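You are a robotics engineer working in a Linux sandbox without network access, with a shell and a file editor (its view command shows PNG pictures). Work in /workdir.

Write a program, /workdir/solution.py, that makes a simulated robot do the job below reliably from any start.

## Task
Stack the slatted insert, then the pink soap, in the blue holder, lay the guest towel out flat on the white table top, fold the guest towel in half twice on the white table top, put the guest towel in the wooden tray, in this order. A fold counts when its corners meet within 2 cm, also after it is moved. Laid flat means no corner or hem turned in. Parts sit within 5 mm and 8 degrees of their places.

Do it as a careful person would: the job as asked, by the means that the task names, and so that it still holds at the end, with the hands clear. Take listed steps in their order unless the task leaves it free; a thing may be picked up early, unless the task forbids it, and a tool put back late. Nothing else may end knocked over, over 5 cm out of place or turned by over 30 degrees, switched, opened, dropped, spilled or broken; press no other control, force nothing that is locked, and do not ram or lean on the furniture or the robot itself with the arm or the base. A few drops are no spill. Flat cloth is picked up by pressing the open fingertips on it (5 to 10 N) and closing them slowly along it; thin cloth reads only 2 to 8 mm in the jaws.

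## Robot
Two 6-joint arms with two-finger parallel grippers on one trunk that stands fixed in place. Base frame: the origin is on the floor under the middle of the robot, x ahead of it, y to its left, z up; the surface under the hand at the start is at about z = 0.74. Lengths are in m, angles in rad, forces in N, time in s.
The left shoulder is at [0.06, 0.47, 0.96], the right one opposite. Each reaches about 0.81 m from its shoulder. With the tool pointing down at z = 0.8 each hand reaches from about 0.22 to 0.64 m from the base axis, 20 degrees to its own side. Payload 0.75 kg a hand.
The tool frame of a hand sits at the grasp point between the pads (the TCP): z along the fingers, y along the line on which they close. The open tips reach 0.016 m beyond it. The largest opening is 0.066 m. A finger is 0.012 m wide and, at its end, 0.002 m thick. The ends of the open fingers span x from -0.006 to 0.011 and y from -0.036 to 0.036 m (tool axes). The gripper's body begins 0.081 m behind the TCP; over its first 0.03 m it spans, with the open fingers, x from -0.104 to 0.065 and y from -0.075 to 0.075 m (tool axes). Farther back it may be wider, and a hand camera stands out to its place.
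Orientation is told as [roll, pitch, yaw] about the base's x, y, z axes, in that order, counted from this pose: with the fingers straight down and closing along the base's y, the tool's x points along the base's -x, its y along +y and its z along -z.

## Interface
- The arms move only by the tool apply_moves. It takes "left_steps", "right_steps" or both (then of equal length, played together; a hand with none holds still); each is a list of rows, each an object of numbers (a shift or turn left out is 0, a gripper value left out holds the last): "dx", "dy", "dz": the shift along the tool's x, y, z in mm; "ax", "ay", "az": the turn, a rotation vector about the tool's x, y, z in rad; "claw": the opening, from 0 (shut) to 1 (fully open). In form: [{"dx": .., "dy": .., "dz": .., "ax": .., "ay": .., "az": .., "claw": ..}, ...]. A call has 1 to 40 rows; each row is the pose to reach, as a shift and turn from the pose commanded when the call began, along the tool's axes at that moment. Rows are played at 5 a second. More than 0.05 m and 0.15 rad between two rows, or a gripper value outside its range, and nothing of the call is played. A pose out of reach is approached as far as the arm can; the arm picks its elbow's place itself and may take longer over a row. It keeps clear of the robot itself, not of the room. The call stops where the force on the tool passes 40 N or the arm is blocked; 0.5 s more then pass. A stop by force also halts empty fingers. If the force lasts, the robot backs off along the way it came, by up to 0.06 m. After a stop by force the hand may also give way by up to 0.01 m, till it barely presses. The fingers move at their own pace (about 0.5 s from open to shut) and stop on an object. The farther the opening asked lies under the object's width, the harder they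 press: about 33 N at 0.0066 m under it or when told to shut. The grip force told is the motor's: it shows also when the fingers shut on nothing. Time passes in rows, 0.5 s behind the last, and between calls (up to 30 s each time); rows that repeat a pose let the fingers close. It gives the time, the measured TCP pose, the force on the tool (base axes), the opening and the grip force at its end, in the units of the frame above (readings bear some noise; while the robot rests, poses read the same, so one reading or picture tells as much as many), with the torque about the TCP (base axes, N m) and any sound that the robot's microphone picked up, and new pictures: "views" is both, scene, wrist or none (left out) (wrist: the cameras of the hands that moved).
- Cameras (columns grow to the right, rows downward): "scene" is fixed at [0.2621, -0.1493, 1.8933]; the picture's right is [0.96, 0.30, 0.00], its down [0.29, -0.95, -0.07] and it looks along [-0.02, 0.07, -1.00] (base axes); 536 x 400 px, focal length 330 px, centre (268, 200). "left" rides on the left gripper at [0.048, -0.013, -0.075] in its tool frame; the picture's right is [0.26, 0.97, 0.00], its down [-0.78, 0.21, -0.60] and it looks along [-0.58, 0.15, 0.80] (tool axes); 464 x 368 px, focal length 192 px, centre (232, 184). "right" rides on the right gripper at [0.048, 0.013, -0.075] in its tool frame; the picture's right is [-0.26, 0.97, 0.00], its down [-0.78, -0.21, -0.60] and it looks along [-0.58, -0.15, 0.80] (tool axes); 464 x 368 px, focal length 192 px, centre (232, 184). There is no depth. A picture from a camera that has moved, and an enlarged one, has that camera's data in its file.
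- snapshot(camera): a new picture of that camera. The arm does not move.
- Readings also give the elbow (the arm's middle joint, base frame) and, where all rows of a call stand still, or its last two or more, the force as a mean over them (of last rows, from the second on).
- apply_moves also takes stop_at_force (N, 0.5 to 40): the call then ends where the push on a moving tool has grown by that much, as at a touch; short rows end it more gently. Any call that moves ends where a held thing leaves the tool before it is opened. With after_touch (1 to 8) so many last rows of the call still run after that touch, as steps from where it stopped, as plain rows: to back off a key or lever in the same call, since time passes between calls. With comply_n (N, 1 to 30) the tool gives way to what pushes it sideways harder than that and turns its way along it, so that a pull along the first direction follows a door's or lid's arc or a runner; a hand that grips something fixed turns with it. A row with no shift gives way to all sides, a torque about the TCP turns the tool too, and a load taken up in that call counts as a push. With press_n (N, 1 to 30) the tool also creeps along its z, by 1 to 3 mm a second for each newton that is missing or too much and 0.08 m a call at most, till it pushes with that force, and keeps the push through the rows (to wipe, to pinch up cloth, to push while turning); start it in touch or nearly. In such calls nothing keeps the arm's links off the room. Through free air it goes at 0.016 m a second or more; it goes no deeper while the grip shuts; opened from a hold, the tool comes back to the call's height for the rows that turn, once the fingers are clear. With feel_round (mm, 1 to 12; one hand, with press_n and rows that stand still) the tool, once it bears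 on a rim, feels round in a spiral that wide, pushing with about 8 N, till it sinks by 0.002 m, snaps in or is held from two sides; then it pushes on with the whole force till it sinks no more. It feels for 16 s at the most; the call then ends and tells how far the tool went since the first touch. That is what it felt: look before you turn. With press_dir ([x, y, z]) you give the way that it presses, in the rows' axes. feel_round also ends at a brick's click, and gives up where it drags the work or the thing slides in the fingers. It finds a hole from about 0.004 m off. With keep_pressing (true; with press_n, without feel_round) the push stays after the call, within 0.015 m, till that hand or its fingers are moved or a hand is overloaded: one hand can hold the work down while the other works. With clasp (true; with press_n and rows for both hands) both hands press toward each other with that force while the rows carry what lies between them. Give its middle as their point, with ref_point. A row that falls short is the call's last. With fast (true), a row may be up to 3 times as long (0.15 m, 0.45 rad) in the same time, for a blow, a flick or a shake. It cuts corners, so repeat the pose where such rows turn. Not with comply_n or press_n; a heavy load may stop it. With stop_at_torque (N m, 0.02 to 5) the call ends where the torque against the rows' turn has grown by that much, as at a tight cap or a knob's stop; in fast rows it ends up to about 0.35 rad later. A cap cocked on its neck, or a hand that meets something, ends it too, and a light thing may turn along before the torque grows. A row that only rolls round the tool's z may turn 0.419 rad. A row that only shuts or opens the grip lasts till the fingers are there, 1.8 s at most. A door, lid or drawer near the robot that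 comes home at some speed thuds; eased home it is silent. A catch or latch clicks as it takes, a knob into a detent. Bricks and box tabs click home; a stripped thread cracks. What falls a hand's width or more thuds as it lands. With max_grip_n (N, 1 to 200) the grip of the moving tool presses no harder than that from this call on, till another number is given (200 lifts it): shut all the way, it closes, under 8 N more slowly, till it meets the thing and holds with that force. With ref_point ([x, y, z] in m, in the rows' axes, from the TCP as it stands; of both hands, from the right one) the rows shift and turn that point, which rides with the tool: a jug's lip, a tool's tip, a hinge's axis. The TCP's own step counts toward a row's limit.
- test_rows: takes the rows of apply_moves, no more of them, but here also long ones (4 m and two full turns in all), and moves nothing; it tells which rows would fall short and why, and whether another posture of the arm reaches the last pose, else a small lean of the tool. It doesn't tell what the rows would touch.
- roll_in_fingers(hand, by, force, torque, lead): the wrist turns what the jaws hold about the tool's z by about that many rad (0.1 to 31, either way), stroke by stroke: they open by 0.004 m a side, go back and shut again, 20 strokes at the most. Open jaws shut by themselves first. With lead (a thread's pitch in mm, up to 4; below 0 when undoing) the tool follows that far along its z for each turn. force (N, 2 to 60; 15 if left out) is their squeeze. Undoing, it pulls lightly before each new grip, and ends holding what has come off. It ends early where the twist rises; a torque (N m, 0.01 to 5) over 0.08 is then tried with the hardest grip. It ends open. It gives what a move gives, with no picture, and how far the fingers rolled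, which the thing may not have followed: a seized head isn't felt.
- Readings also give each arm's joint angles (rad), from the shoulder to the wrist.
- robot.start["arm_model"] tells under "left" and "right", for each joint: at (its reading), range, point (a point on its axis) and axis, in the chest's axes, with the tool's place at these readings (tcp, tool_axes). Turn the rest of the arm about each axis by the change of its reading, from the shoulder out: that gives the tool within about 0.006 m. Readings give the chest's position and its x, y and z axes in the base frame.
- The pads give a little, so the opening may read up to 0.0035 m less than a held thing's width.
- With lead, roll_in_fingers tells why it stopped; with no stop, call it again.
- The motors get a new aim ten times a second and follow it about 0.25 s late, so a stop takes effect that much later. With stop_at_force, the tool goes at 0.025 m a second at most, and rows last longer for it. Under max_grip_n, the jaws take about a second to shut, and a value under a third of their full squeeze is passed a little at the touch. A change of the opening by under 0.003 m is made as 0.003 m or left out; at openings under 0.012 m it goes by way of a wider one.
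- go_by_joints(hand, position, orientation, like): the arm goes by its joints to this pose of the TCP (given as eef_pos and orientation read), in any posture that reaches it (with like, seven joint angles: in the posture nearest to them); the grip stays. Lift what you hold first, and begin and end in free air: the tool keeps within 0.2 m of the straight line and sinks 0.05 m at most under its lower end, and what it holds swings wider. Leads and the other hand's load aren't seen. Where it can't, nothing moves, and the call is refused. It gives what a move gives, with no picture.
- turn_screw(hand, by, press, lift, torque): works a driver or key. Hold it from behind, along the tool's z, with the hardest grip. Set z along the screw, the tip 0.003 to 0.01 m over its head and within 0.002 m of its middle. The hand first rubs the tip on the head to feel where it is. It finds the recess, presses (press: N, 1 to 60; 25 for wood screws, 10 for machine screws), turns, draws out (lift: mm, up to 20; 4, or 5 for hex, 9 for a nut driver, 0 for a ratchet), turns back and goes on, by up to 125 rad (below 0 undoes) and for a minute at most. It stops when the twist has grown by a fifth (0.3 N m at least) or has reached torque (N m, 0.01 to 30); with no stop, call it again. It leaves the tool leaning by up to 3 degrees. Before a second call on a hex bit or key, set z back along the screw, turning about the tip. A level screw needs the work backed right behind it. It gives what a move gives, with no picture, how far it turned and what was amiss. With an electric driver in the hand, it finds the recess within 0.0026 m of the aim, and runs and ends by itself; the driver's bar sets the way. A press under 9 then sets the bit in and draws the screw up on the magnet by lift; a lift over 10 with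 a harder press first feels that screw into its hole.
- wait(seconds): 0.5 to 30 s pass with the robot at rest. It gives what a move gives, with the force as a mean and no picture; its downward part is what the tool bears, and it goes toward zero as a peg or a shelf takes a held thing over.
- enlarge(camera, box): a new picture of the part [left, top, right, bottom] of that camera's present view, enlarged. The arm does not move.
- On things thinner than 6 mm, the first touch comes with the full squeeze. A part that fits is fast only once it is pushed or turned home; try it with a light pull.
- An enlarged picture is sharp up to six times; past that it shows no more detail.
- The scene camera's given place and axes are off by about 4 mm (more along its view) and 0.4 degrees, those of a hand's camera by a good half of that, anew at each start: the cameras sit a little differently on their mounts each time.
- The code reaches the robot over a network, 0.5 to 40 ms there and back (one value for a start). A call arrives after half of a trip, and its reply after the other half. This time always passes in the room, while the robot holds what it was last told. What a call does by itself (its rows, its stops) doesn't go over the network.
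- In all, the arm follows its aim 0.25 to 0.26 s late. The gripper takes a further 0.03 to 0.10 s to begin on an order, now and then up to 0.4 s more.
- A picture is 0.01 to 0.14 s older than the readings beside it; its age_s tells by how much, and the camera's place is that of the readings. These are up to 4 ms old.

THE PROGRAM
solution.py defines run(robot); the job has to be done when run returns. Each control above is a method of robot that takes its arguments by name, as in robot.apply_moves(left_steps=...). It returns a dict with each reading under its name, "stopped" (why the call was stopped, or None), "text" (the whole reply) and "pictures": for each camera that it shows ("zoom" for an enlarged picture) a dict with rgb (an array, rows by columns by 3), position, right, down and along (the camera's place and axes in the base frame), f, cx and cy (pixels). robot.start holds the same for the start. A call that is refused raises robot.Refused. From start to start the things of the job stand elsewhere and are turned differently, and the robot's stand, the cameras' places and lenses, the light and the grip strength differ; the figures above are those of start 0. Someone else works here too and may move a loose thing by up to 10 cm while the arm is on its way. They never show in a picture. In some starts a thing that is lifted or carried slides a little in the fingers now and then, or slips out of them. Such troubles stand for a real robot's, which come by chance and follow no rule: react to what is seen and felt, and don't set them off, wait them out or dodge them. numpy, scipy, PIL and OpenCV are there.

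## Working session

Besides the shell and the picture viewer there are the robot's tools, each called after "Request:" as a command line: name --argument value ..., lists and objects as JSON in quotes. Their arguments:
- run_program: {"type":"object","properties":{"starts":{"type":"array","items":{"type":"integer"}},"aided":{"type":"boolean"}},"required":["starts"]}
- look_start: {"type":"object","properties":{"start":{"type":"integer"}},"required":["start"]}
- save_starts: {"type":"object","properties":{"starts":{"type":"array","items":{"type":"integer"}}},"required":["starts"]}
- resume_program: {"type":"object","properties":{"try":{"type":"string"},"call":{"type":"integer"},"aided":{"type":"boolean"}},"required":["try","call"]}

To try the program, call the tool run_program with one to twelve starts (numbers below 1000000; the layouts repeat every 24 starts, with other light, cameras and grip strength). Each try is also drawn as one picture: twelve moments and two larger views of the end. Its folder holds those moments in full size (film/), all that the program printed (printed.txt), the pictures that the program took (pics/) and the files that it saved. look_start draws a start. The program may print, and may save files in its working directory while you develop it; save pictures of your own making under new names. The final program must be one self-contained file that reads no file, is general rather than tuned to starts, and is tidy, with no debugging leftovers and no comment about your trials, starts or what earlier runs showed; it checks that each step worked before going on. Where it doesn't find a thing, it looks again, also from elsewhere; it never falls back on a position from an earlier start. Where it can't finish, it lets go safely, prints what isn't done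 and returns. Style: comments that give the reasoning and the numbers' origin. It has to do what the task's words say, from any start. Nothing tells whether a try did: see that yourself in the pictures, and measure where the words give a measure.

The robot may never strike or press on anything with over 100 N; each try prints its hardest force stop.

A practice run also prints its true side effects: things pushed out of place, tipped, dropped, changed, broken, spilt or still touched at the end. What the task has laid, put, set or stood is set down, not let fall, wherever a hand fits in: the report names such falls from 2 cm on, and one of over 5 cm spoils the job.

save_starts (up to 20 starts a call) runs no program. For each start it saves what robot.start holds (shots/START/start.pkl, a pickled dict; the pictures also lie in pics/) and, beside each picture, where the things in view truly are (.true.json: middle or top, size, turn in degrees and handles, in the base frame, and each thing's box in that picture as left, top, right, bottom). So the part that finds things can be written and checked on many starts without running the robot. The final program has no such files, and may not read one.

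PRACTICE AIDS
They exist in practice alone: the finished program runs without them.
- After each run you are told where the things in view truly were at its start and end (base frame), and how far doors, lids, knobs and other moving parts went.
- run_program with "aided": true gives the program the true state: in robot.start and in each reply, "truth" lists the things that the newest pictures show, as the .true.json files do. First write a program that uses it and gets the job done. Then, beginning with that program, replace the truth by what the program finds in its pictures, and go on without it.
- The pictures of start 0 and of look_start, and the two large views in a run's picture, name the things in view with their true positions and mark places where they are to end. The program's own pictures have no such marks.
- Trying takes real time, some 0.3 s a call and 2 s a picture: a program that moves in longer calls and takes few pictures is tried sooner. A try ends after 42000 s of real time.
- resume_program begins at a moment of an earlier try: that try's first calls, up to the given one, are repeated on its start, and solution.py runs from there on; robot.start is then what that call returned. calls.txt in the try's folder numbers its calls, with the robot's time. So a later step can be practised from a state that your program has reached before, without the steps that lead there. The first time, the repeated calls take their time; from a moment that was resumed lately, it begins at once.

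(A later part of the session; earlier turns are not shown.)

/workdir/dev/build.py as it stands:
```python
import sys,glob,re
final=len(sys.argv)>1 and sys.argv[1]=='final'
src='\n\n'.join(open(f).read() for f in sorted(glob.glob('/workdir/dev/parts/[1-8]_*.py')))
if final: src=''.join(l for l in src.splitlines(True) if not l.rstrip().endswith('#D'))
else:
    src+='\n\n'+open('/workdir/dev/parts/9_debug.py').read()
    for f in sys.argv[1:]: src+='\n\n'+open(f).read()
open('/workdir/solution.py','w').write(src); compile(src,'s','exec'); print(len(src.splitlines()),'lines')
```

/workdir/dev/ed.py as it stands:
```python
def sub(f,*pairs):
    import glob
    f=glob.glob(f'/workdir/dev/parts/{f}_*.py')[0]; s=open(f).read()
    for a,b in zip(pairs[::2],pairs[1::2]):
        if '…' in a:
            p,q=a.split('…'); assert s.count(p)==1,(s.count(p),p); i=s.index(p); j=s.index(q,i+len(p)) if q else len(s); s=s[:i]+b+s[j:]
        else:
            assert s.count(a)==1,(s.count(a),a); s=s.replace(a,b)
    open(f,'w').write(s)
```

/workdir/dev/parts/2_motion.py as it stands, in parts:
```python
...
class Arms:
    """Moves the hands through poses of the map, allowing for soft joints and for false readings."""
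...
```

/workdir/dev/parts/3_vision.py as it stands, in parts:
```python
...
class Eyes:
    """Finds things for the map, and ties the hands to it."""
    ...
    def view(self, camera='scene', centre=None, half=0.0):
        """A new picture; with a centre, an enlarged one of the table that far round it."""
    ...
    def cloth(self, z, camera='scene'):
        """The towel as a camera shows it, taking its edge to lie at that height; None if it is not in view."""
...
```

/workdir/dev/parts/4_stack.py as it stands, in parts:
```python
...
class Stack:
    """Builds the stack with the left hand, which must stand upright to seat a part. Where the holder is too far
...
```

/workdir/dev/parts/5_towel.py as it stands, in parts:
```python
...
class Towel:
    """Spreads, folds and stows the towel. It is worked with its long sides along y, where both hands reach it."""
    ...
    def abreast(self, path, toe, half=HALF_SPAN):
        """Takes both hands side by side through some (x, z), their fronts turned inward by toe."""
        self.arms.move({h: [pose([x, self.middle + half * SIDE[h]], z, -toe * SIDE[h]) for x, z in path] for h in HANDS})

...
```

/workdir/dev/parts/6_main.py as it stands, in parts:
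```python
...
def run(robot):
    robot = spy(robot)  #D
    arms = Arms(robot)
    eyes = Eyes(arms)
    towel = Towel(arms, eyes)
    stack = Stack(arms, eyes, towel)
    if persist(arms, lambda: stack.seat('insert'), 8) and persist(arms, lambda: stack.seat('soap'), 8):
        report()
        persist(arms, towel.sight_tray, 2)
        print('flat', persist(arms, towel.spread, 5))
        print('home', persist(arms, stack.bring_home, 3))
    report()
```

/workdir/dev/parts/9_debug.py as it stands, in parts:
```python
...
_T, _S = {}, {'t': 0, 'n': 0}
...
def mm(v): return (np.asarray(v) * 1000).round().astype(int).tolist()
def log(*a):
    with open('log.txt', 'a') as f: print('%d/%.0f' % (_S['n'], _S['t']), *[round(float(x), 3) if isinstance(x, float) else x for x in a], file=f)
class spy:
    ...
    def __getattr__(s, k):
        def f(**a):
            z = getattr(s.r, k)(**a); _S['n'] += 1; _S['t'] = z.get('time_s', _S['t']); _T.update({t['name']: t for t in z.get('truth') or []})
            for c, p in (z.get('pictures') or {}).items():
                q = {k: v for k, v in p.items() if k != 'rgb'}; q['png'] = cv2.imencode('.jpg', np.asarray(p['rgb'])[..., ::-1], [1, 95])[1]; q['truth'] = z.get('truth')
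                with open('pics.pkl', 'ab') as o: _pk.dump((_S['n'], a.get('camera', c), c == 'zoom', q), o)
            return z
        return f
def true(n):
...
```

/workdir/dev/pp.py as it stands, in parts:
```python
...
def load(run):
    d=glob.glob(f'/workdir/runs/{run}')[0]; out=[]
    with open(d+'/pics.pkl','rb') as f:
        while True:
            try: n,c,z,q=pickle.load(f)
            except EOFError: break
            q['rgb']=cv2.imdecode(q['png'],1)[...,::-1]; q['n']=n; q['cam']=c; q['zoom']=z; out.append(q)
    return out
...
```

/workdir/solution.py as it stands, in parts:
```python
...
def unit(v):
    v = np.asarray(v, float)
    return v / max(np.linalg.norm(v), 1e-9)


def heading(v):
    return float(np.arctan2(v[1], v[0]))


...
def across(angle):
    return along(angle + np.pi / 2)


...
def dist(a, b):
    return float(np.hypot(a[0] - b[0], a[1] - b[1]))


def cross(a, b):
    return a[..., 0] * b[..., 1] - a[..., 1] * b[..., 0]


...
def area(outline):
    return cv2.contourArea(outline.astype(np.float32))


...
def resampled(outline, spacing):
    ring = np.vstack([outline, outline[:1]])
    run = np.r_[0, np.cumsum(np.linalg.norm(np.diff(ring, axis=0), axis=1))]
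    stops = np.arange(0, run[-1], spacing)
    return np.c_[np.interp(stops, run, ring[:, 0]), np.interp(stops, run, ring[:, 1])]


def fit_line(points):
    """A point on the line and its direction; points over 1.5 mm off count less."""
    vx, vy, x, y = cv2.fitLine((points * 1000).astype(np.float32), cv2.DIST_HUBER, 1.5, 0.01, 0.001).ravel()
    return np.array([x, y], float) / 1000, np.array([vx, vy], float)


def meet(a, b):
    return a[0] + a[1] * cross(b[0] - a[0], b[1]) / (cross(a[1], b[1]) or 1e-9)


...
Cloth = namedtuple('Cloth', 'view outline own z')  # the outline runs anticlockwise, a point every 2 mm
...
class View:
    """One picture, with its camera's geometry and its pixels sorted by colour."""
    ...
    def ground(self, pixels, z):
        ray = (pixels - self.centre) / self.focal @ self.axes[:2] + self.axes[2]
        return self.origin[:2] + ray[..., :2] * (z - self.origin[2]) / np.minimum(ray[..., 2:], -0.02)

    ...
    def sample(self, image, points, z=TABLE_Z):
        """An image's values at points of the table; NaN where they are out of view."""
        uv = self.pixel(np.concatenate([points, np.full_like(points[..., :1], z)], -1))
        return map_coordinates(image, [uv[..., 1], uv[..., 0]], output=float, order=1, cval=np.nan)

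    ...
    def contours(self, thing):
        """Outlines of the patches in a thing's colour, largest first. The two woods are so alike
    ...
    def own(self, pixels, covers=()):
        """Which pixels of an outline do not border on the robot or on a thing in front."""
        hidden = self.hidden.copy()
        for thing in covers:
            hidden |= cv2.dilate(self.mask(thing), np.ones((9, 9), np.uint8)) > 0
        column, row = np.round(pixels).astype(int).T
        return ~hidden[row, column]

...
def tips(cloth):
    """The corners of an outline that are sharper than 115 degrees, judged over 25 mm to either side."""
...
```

View /workdir/m1.png

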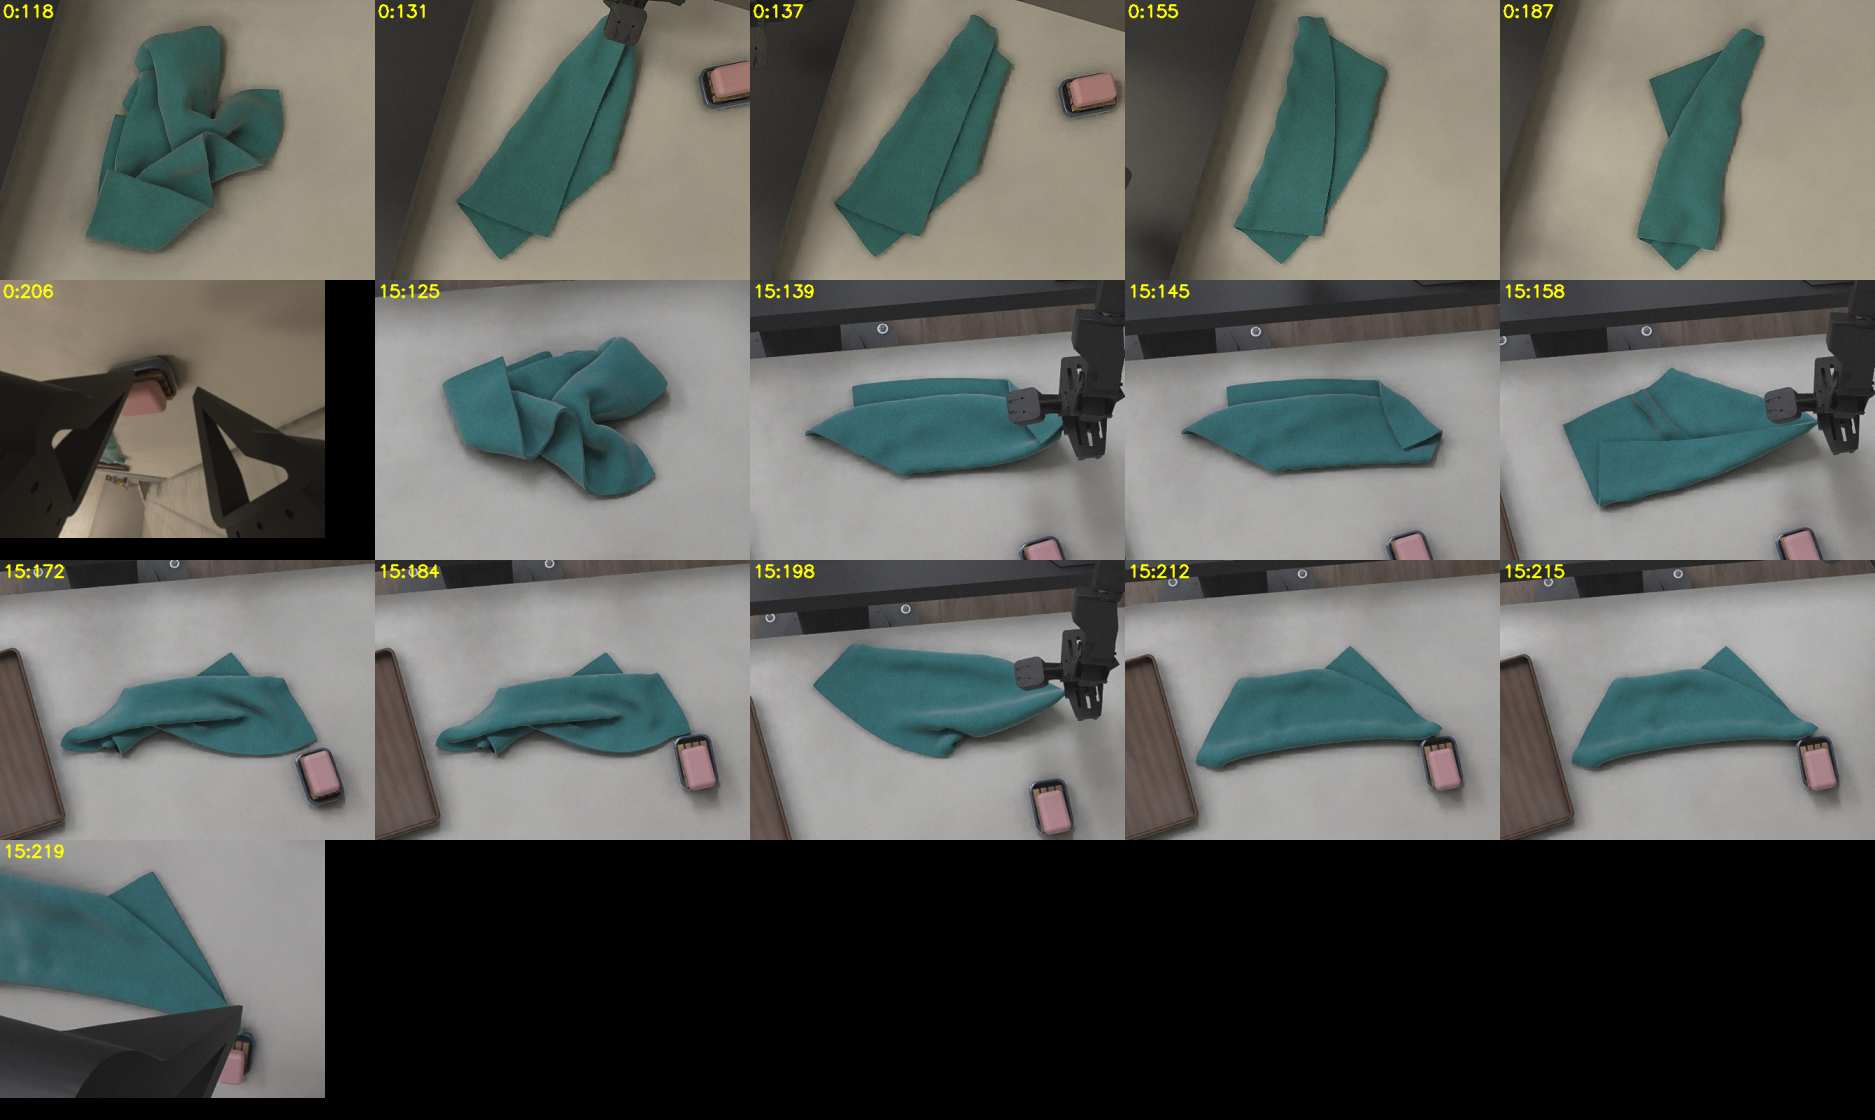

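```bash
cd /workdir/dev
python3 - <<'E'
from ed import sub
sub(9,"            return z\n","""            a_ = _S.get('arms')
            if a_ and k == 'snapshot':
                with open('state.pkl', 'ab') as o: _pk.dump((_S['n'], {k: v for k, v in vars(a_).items() if k not in ('robot', 'reply')}, [{k: v for k, v in vars(x).items() if k not in ('robot', 'arms', 'eyes', 'towel', 'whole', 'grid')} for x in _S.get('objs', [])]), o)
            return z
""")
open('parts/9_debug.py','a').write('''def revive(robot, run=None, call=None):
    robot = spy(robot); arms = Arms(robot); p = Arms.park; Arms.park = lambda *a, **k: None
    eyes = Eyes(arms); Arms.park = p; towel = Towel.__new__(Towel); towel.arms, towel.eyes = arms, eyes; stack = Stack(arms, eyes, towel)
    if run:
        with open(f'/workdir/runs/{run}/state.pkl', 'rb') as f:
            while True:
                n, a, objs = _pk.load(f)
                if n == call: break
        vars(arms).update(a)
        for x, o in zip((eyes, towel, stack), objs): vars(x).update(o)
        _S['n'] += call
    _S.update(arms=arms, objs=[eyes, towel, stack]); return arms, eyes, towel, stack
def corners(): return np.array(_T['guest towel']['own_corners'])
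def variant(V):
    import os
    f = '/workdir/dev/counter'; n = int(open(f).read()) if os.path.exists(f) else 0
    open(f, 'w').write(str(n + 1)); print('variant', V[n % len(V)]); return V[n % len(V)]
''')
sub(6,"    stack = Stack(arms, eyes, towel)\n","    stack = Stack(arms, eyes, towel)\n    _S.update(arms=arms, objs=[eyes, towel, stack])  #D\n")
E
cat > x.py <<'E'
def run(robot):
    arms,eyes,t,s=revive(robot); t.middle=.10
    A=[(.33,1.10),(.27,1.10),(.27,1.10),(.27,1.10),(.27,1.02)]
    for path in (A+[(.39,.94),(.50,.77)],A+[(.37,.95),(.50,.77)],A[:-1]+[(.27,1.0),(.39,.91),(.50,.77)]):
        t.abreast(path[:4],np.pi/2,.222); eyes.cloth(.745); print('hang',mm(corners()))
        t.abreast(path[4:],np.pi/2,.222); eyes.cloth(.745); print('laid',mm(corners()))
E
python3 build.py x.py
```

```text
1085 lines
```

Request:
resume_program --try "094_start15" --call 206 --aided true

```text
start 15: the program ran to its end; ended at 332 s after 20 calls; force stops 0; side effects: guest towel is still touched; picture: runs/095_start15/film.png
truly, at the start (base frame, m): soap holder middle [0.584, 0.303, 0.748], turned 10.0 degrees; slatted insert middle [0.502, 0.54, 0.748], turned -108.0 degrees; guest soap middle [0.566, 0.062, 0.753], turned 141.0 degrees; guest towel middle [0.363, 0.311, 0.761], its own corners [[0.356, 0.411, 0.743], [0.321, 0.282, 0.743], [0.313, 0.253, 0.793], [0.448, 0.411, 0.743]], 26% lying open; white table top top [0.57, 0.03, 0.74], turned -90.0 degrees; towel tray top [0.497, -0.204, 0.746], turned -78.0 degrees; wooden tray middle [0.497, -0.204, 0.751], turned -78.0 degrees
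truly, at the end (base frame, m): soap holder middle [0.573, 0.369, 0.748], turned 3.0 degrees; slatted insert middle [0.579, 0.367, 0.754], turned -176.0 degrees; guest soap middle [0.587, 0.366, 0.776], turned -173.0 degrees; guest towel middle [0.459, 0.097, 0.752], its own corners [[0.319, 0.167, 0.743], [0.505, -0.128, 0.782], [0.349, -0.001, 0.748], [0.496, 0.334, 0.766]], 52% lying open; white table top top [0.57, 0.03, 0.74], turned -90.0 degrees; towel tray top [0.497, -0.204, 0.746], turned -78.0 degrees; wooden tray middle [0.497, -0.204, 0.751], turned -78.0 degrees
hang [[261, 180, 881], [268, -130, 1106], [299, 9, 900], [269, 336, 1100]]
laid [[355, 166, 743], [506, -124, 783], [407, -2, 746], [495, 334, 768]]
hang [[267, 181, 881], [266, -129, 1107], [280, 7, 897], [269, 337, 1101]]
laid [[336, 169, 743], [504, -126, 783], [366, -2, 748], [495, 334, 767]]
hang [[259, 181, 881], [267, -129, 1106], [276, 6, 896], [268, 336, 1101]]
laid [[319, 167, 743], [505, -128, 782], [349, -1, 748], [496, 334, 766]]
```

```bash
cd /workdir; python3 dev/pp.py 4 .55 095s15:5,8,14,20; sed -n 1,30p runs/017_start3/solution.py
```

```text
import sys; sys.path.insert(0,'/workdir/dev')
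from dbg import *
def run(robot):
    a=Arms(robot); d=D(a); L,R='left','right'
    for h in HANDS: a.sync(h)
    look=lambda t='':d.look(c=(.38,.17,.75),half=.33,tag=t)
    C=look()
    b=unit((a.aim[L][:3]-C[1])[:2])
    a.jaws([R],.04,1,max_grip_n=20)
    pinch(d,{R:outward(R,C[1,:2]+b*.014,heading(b))},force=0)
    yl=a.aim[L][3]
    carry(a,{L:[(.36,.38,.9,-2.6),(.28,.385,1.03,-1.57)],R:[(.42,-.03,.86,1.57),(.28,-.055,1.03,1.57)]},step=.02)
    d.st(L);d.st(R)
    robot.wait(seconds=1); C=look('air')
    carry(a,{L:[(.28,.385,.99,-1.57),(.40,.385,.90,-1.57),(.53,.385,.77,-1.57)],R:[(.28,-.055,.99,1.57),(.40,-.055,.90,1.57),(.53,-.055,.77,1.57)]},step=.02,views='wrist')
    C=look('laid')
    a.jaws([R],.03,2); park(a,[R])
    C=look()
```

View /workdir/m1.png

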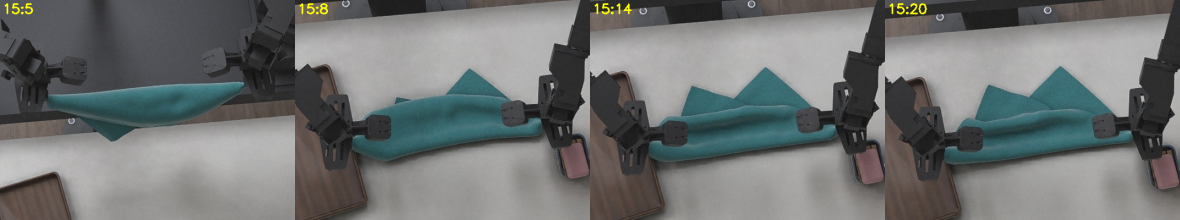

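```bash
cd /workdir/dev && echo 0 > counter && cat > x.py <<'E'
def run(robot):
    arms,eyes,t,s=revive(robot); t.middle=.08
    O=[(.33,1.08),(.26,1.06),(.26,.97),(.30,.915),(.39,.90),(.52,.775)]
    I=[(.45,1.08),(.56,1.06),(.56,.97),(.51,.915),(.39,.895),(.26,.775)]
    for path,half in variant([[(O,.222),(I,.222),(O,.205),(I,.205)],[(I,.205),(O,.19),(I,.19),(I,.222)]]):
        t.abreast(path[:2],np.pi/2,half); eyes.view(); a=mm(corners()[[0,2]])
        t.abreast(path[2:],np.pi/2,half); eyes.cloth(.745); print(a,mm(corners()[[0,2]]))
E
sed -i "s/print('variant', V\[n % len(V)\]); //" parts/9_debug.py; python3 build.py x.py
```

```text
1086 lines
```

Request:
resume_program --try "094_start15" --call 206 --aided true

```text
start 15: the program ran to its end; ended at 340 s after 22 calls; force stops 0; side effects: guest towel is still touched; picture: runs/096_start15/film.png
truly, at the start (base frame, m): soap holder middle [0.584, 0.303, 0.748], turned 10.0 degrees; slatted insert middle [0.502, 0.54, 0.748], turned -108.0 degrees; guest soap middle [0.566, 0.062, 0.753], turned 141.0 degrees; guest towel middle [0.363, 0.311, 0.761], its own corners [[0.356, 0.411, 0.743], [0.321, 0.282, 0.743], [0.313, 0.253, 0.793], [0.448, 0.411, 0.743]], 26% lying open; white table top top [0.57, 0.03, 0.74], turned -90.0 degrees; towel tray top [0.497, -0.204, 0.746], turned -78.0 degrees; wooden tray middle [0.497, -0.204, 0.751], turned -78.0 degrees
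truly, at the end (base frame, m): soap holder middle [0.573, 0.369, 0.748], turned 3.0 degrees; slatted insert middle [0.579, 0.367, 0.754], turned -176.0 degrees; guest soap middle [0.587, 0.366, 0.776], turned -173.0 degrees; guest towel middle [0.338, 0.082, 0.751], its own corners [[0.482, 0.177, 0.745], [0.261, -0.129, 0.783], [0.474, -0.008, 0.747], [0.253, 0.3, 0.777]], 56% lying open; white table top top [0.57, 0.03, 0.74], turned -90.0 degrees; towel tray top [0.497, -0.204, 0.746], turned -78.0 degrees; wooden tray middle [0.497, -0.204, 0.751], turned -78.0 degrees
[[238, 159, 843], [276, -13, 857]] [[311, 158, 743], [323, -12, 747]]
[[554, 149, 843], [581, -23, 865]] [[478, 177, 743], [462, -2, 743]]
[[239, 162, 833], [279, -22, 844]] [[316, 155, 743], [420, -27, 743]]
[[538, 153, 833], [577, -32, 854]] [[482, 177, 745], [474, -8, 747]]
```

Request:
resume_program --try "094_start15" --call 206 --aided true

```text
start 15: the program ran to its end; ended at 341 s after 22 calls; force stops 0; side effects: guest towel is still touched; picture: runs/097_start15/film.png
truly, at the start (base frame, m): soap holder middle [0.584, 0.303, 0.748], turned 10.0 degrees; slatted insert middle [0.502, 0.54, 0.748], turned -108.0 degrees; guest soap middle [0.566, 0.062, 0.753], turned 141.0 degrees; guest towel middle [0.363, 0.311, 0.761], its own corners [[0.356, 0.411, 0.743], [0.321, 0.282, 0.743], [0.313, 0.253, 0.793], [0.448, 0.411, 0.743]], 26% lying open; white table top top [0.57, 0.03, 0.74], turned -90.0 degrees; towel tray top [0.497, -0.204, 0.746], turned -78.0 degrees; wooden tray middle [0.497, -0.204, 0.751], turned -78.0 degrees
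truly, at the end (base frame, m): soap holder middle [0.573, 0.369, 0.748], turned 3.0 degrees; slatted insert middle [0.579, 0.367, 0.754], turned -176.0 degrees; guest soap middle [0.587, 0.366, 0.776], turned -173.0 degrees; guest towel middle [0.328, 0.084, 0.751], its own corners [[0.476, 0.177, 0.743], [0.26, -0.146, 0.783], [0.457, -0.003, 0.743], [0.253, 0.316, 0.778]], 58% lying open; white table top top [0.57, 0.03, 0.74], turned -90.0 degrees; towel tray top [0.497, -0.204, 0.746], turned -78.0 degrees; wooden tray middle [0.497, -0.204, 0.751], turned -78.0 degrees
[[558, 148, 834], [604, -30, 860]] [[383, 169, 743], [466, -7, 743]]
[[292, 170, 825], [282, -25, 841]] [[427, 193, 743], [437, -41, 743]]
[[591, 156, 828], [590, -36, 850]] [[495, 186, 743], [480, -13, 743]]
[[582, 147, 843], [601, -25, 868]] [[476, 177, 743], [457, -3, 743]]
```

```bash
cd /workdir; python3 dev/pp.py 4 .55 096s15:1-99z 097s15:1-99z
```

```text
(no output)
```

View /workdir/m1.png

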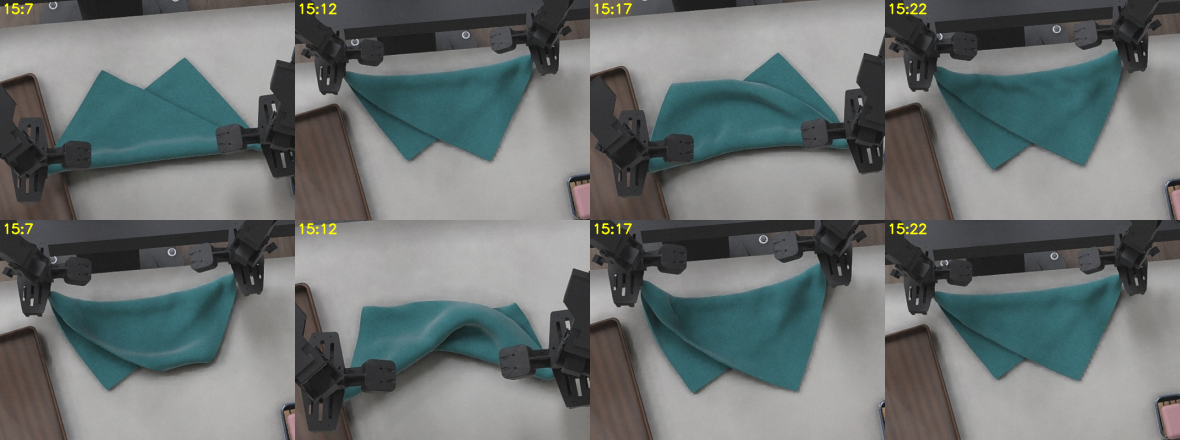

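```bash
cd /workdir/dev
cat > t7.py <<'E'
from pp import *
exec(open('../solution.py').read())
def cloths(runs):
    for r in runs:
        P=load(r); white=View(P[0]).white
        for q in P:
            t={x['name']:x for x in q['truth'] or []}.get('guest towel')
            if q['zoom'] and q['cam']=='scene' and t and q['f']<2200:
                v=View(q,white); c=v.contours('towel')
                if not c: continue
                o=v.ground(c[0],.745)
                if area(o)<.02: continue
                o=resampled(o if cv2.contourArea(o.astype(np.float32),True)>0 else o[::-1],.002)
                yield r,q,Cloth(v,o,v.sample(v.hidden.astype(float),o,.745)==0,.745),np.array(t['own_corners'])
if __name__=='__main__':
  rows=[]
  for r,q,c,C in cloths(['094_start0','094_start15','095*','096*']):
    sh=np.array([.003,.018] if r!='094_start0' else [0,.005]); v=c.view
    for t in tips(c):
        k=np.argmin(np.linalg.norm(c.outline-t.xy,axis=1))
        if not c.own[k] or t.angle>1.9: continue
        o=np.roll(c.outline,-k,0); A,B=o[3:24],o[-23:-2]; la,lb=fit_line(A),fit_line(B); X=meet(la,lb)
        ua,ub=unit(la[0]-X),unit(lb[0]-X); ang=np.degrees(np.arccos(ua@ub))
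        res=max(abs(cross(A-la[0],la[1])).max(),abs(cross(B-lb[0],lb[1])).max())
        sh_=[]
        for S,n in((A,-across(heading(ua))),(B,across(heading(ub)))):
            f=lambda d:np.nanmean(v.sample(v.light,S+n*d,.745)); sh_.append(f(.025)-f(.005))
        g=np.arange(.005,.04,.002); pts=X+g[:,None,None]*ua+g[None,:,None]*ub; L=v.sample(v.light,pts,.745)
        d=np.linalg.norm(C[:,:2]+sh-X,axis=1); j=d.argmin()
        rows.append((d[j]<.012,C[j,2],r[-2:],q['n'],round(ang),mm(dist(X,t.xy)*10),mm(res*10),mm(max(sh_)/10),mm(np.ptp(L)/10)))
  for g in (True,False): print(g,' | '.join('%s:%d z%d a%d t%d r%d s%d i%d'%(*x[2:4],x[1]*1000-740 if g else 0,*x[4:]) for x in rows if x[0]==g and 72<x[4]<105))
E
python3 t7.py
```

```text
True t0:118 z3 a87 t37 r30 s13 i42 | t0:131 z3 a90 t28 r7 s22 i24 | t0:137 z3 a89 t39 r8 s23 i23 | t0:155 z3 a94 t29 r6 s19 i21 | t0:171 z3 a94 t32 r8 s18 i31 | t0:187 z7 a93 t14 r7 s17 i12 | t0:187 z3 a90 t38 r8 s14 i40 | t0:187 z3 a97 t22 r41 s21 i32 | 15:125 z3 a85 t52 r46 s20 i28 | 15:139 z3 a94 t24 r57 s9 i41 | 15:145 z3 a99 t31 r83 s11 i41 | 15:158 z13 a97 t8 r6 s16 i15 | 15:172 z3 a92 t32 r8 s9 i43 | 15:172 z3 a89 t34 r9 s42 i15 | 15:184 z3 a92 t33 r9 s10 i45 | 15:184 z3 a85 t37 r30 s36 i13 | 15:198 z8 a91 t46 r8 s18 i11 | 15:212 z3 a75 t51 r14 s38 i37 | 15:212 z3 a93 t24 r5 s6 i13 | 15:215 z3 a75 t64 r31 s45 i35 | 15:215 z3 a93 t26 r7 s8 i13 | 5*:8 z3 a93 t31 r6 s9 i12 | 5*:14 z8 a92 t19 r7 s11 i12 | 5*:14 z3 a94 t23 r5 s9 i11 | 5*:20 z3 a91 t28 r10 s7 i9 | 5*:20 z8 a92 t18 r9 s11 i12 | 6*:7 z7 a92 t15 r8 s8 i11 | 6*:7 z3 a92 t27 r4 s10 i9 | 6*:12 z3 a91 t36 r7 s38 i10 | 6*:12 z3 a93 t27 r8 s28 i10 | 6*:17 z3 a91 t35 r10 s10 i11 | 6*:22 z7 a93 t29 r8 s56 i9 | 6*:22 z5 a92 t30 r7 s28 i13
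False t0:118 z0 a87 t12 r5 s30 i17 | t0:118 z0 a76 t93 r23 s56 i51 | t0:131 z0 a97 t30 r22 s7 i51 | t0:137 z0 a96 t34 r11 s9 i37 | t0:137 z0 a81 t34 r21 s19 i17 | t0:155 z0 a92 t19 r23 s14 i25 | t0:155 z0 a99 t33 r14 s6 i35 | t0:171 z0 a89 t16 r21 s14 i30 | t0:171 z0 a95 t21 r7 s6 i45 | 15:125 z0 a97 t27 r6 s19 i15
```

```bash
cd /workdir/dev && cat > t8.py <<'E'
from t7 import *
def hem_between(cloth, a, b, lo=.3, hi=.7):
    share, normal = np.linspace(lo, hi, 30)[:, None], across(heading(b - a))
    bows, skews = (g.reshape(-1, 1, 1) for g in np.meshgrid(np.arange(-0.012, 0.013, 0.003), np.arange(-0.03, 0.031, 0.003)))
    lines = a + share * (b - a) + (4 * share * (1 - share) * bows + share * skews) * normal
    light = [cloth.view.sample(cloth.view.light, lines + normal * side, cloth.z) for side in (-0.003, 0, 0.003)]
    s=np.ptp(np.reshape(light,(3,-1,6,5)).mean(3), axis=0)
    return mm(s.min(1).max()), mm(np.median(s,1).max())
for r,q,c,C in cloths(['095*','096*','097*']):
    if C[0,2]>.8: continue
    H=C[[3,1],:2]+[.003,.018]; o=[]
    for t in tips(c):
        d=np.linalg.norm(H-t.xy,axis=1)
        if d.min()>.12: o.append((mm(d),round(np.degrees(t.angle)),hem_between(c,t.xy,H[d.argmax()])))
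    print(r,q['n'],*o)
E
python3 t8.py
```

```text
095* 8 ([346, 158], 108, (82, 150)) ([217, 326], 104, (50, 216))
095* 14 ([361, 185], 99, (94, 128)) ([229, 338], 101, (55, 124))
095* 20 ([244, 346], 100, (24, 113)) ([367, 199], 100, (76, 116))
096* 7 ([378, 242], 98, (95, 137)) ([256, 370], 102, (18, 32))
096* 12 ([379, 244], 102, (21, 38)) ([263, 386], 102, (232, 348))
096* 17 ([243, 350], 103, (40, 78))
096* 22 ([379, 242], 103, (14, 43)) ([260, 374], 104, (201, 309))
097* 7 ([374, 236], 101, (49, 71))
097* 12 ([367, 166], 103, (46, 269)) ([120, 282], 87, (115, 179)) ([151, 347], 111, (163, 263))
097* 17 ([373, 238], 101, (16, 48)) ([260, 378], 99, (38, 139))
097* 22 ([379, 241], 100, (15, 27)) ([260, 388], 104, (234, 365))
```

```bash
cd /workdir; sed -n 4,40p runs/035_start3/solution.py; sed -n 5,30p runs/025_start3/solution.py; sed -n 5,30p runs/080_start3/solution.py
```

```text
    a=Arms(robot); d=D(a); L,R='left','right'
    for h in HANDS: a.sync(h)
    half,yaw=variant([(.185,1.9),(.185,1.6)])
    kw=dict(half=half,yc=.128,yaw=yaw)
    both(a,[(.48,.82),(.42,1.03),(.50,1.03)],**kw); robot.wait(seconds=1)
    both(a,[(.50,1.01),(.38,.95),(.335,.89),(.345,.85),(.38,.825),(.41,.81)],**kw)
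    C=quiet(d); print('half',mm(C))
    K={L:(0,3),R:(1,2)}
    yc=C[:2,1].mean()
    T={h:np.array([C[K[h][0],0]-(.010 if yaw>1.8 else .006),yc+SIDE[h]*half]) for h in HANDS}
    carry(a,{h:[(*T[h],.785,a.aim[h][3]),(*T[h],.756,a.aim[h][3])] for h in HANDS},step=.01)
    C=quiet(d); print('held',[mm(C[j]-C[i]) for i,j in K.values()])
    a.jaws(HANDS,.04,1); a.move({h:shifted(a.aim[h],dz=.03) for h in HANDS},step=.01); park(a,HANDS)
    C=quiet(d); print('end',[mm(C[j]-C[i]) for i,j in K.values()],mm(C[:2]))
    for h in HANDS: a.sync(h)
    look=lambda t='':d.look(c=(.38,.13,.75),half=.24,tag=t)
    C=look()
    pl=C[3,:2]+[-.007,-.015]; pr=C[2,:2]+[0,.015]
    pinch2(d,{L:pose(pl,.74,-1.57),R:outward(R,pr,1.57)},op=.03,views='wrist')
    W={L:[],R:[]}
    tl=C[0,:2]+[.012,-.015]; tr=np.array([.25,C[1,1]+.015])
    for s in np.linspace(0,1,9)[1:]:
        u=(1-np.cos(np.pi*s))/2; u=(u+s)/2; z=.742+.11*np.sin(np.pi*s)+.016*s
        W[L].append((*(pl+(tl-pl)*u),z,-1.57)); W[R].append((*(pr+(tr-pr)*u),z,1.57))
    carry(a,{h:W[h][:2] for h in W},step=.015,views='wrist')
    for h in HANDS: a.sync(h); d.st(h)
    carry(a,{h:W[h][2:] for h in W},step=.015,views='wrist')
    for h in HANDS: d.st(h)
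    look('held')
    a.jaws(HANDS,.03,1); a.move({h:shifted(a.aim[h],dz=.03) for h in HANDS},step=.01,views='wrist'); park(a,HANDS); look('end')
    for h in HANDS: a.sync(h)
    def rep(t):
        C=quiet(d,c=(.4,.12,.75))
        if t: print(t,mm(C-C[1]),mm(C[1]),d.truth['guest towel']['top_z'])
        b=bounding_box(View(d.zoom).outlines('towel',.755)[0]); print(mm(b[0]),mm(b[1:3]),round(b[3],2)); return b
    c,_,_,ang=rep('')
    y0=-1.6
    a.move({L:[pose(c,.86,y0),pose(c,.785,y0)]},gap=.066); a.move({L:pose(c,.768,y0)},step=.005); a.bear([L],3)
    z=a.aim[L][2]
    a.move({L:pose([.46,.08],z,y0+1.75)},step=.008,force=3)
    a.move({L:[shifted(a.aim[L],dz=.05),pose([.2,.47],1.05,0)]})
    rep('end')
```

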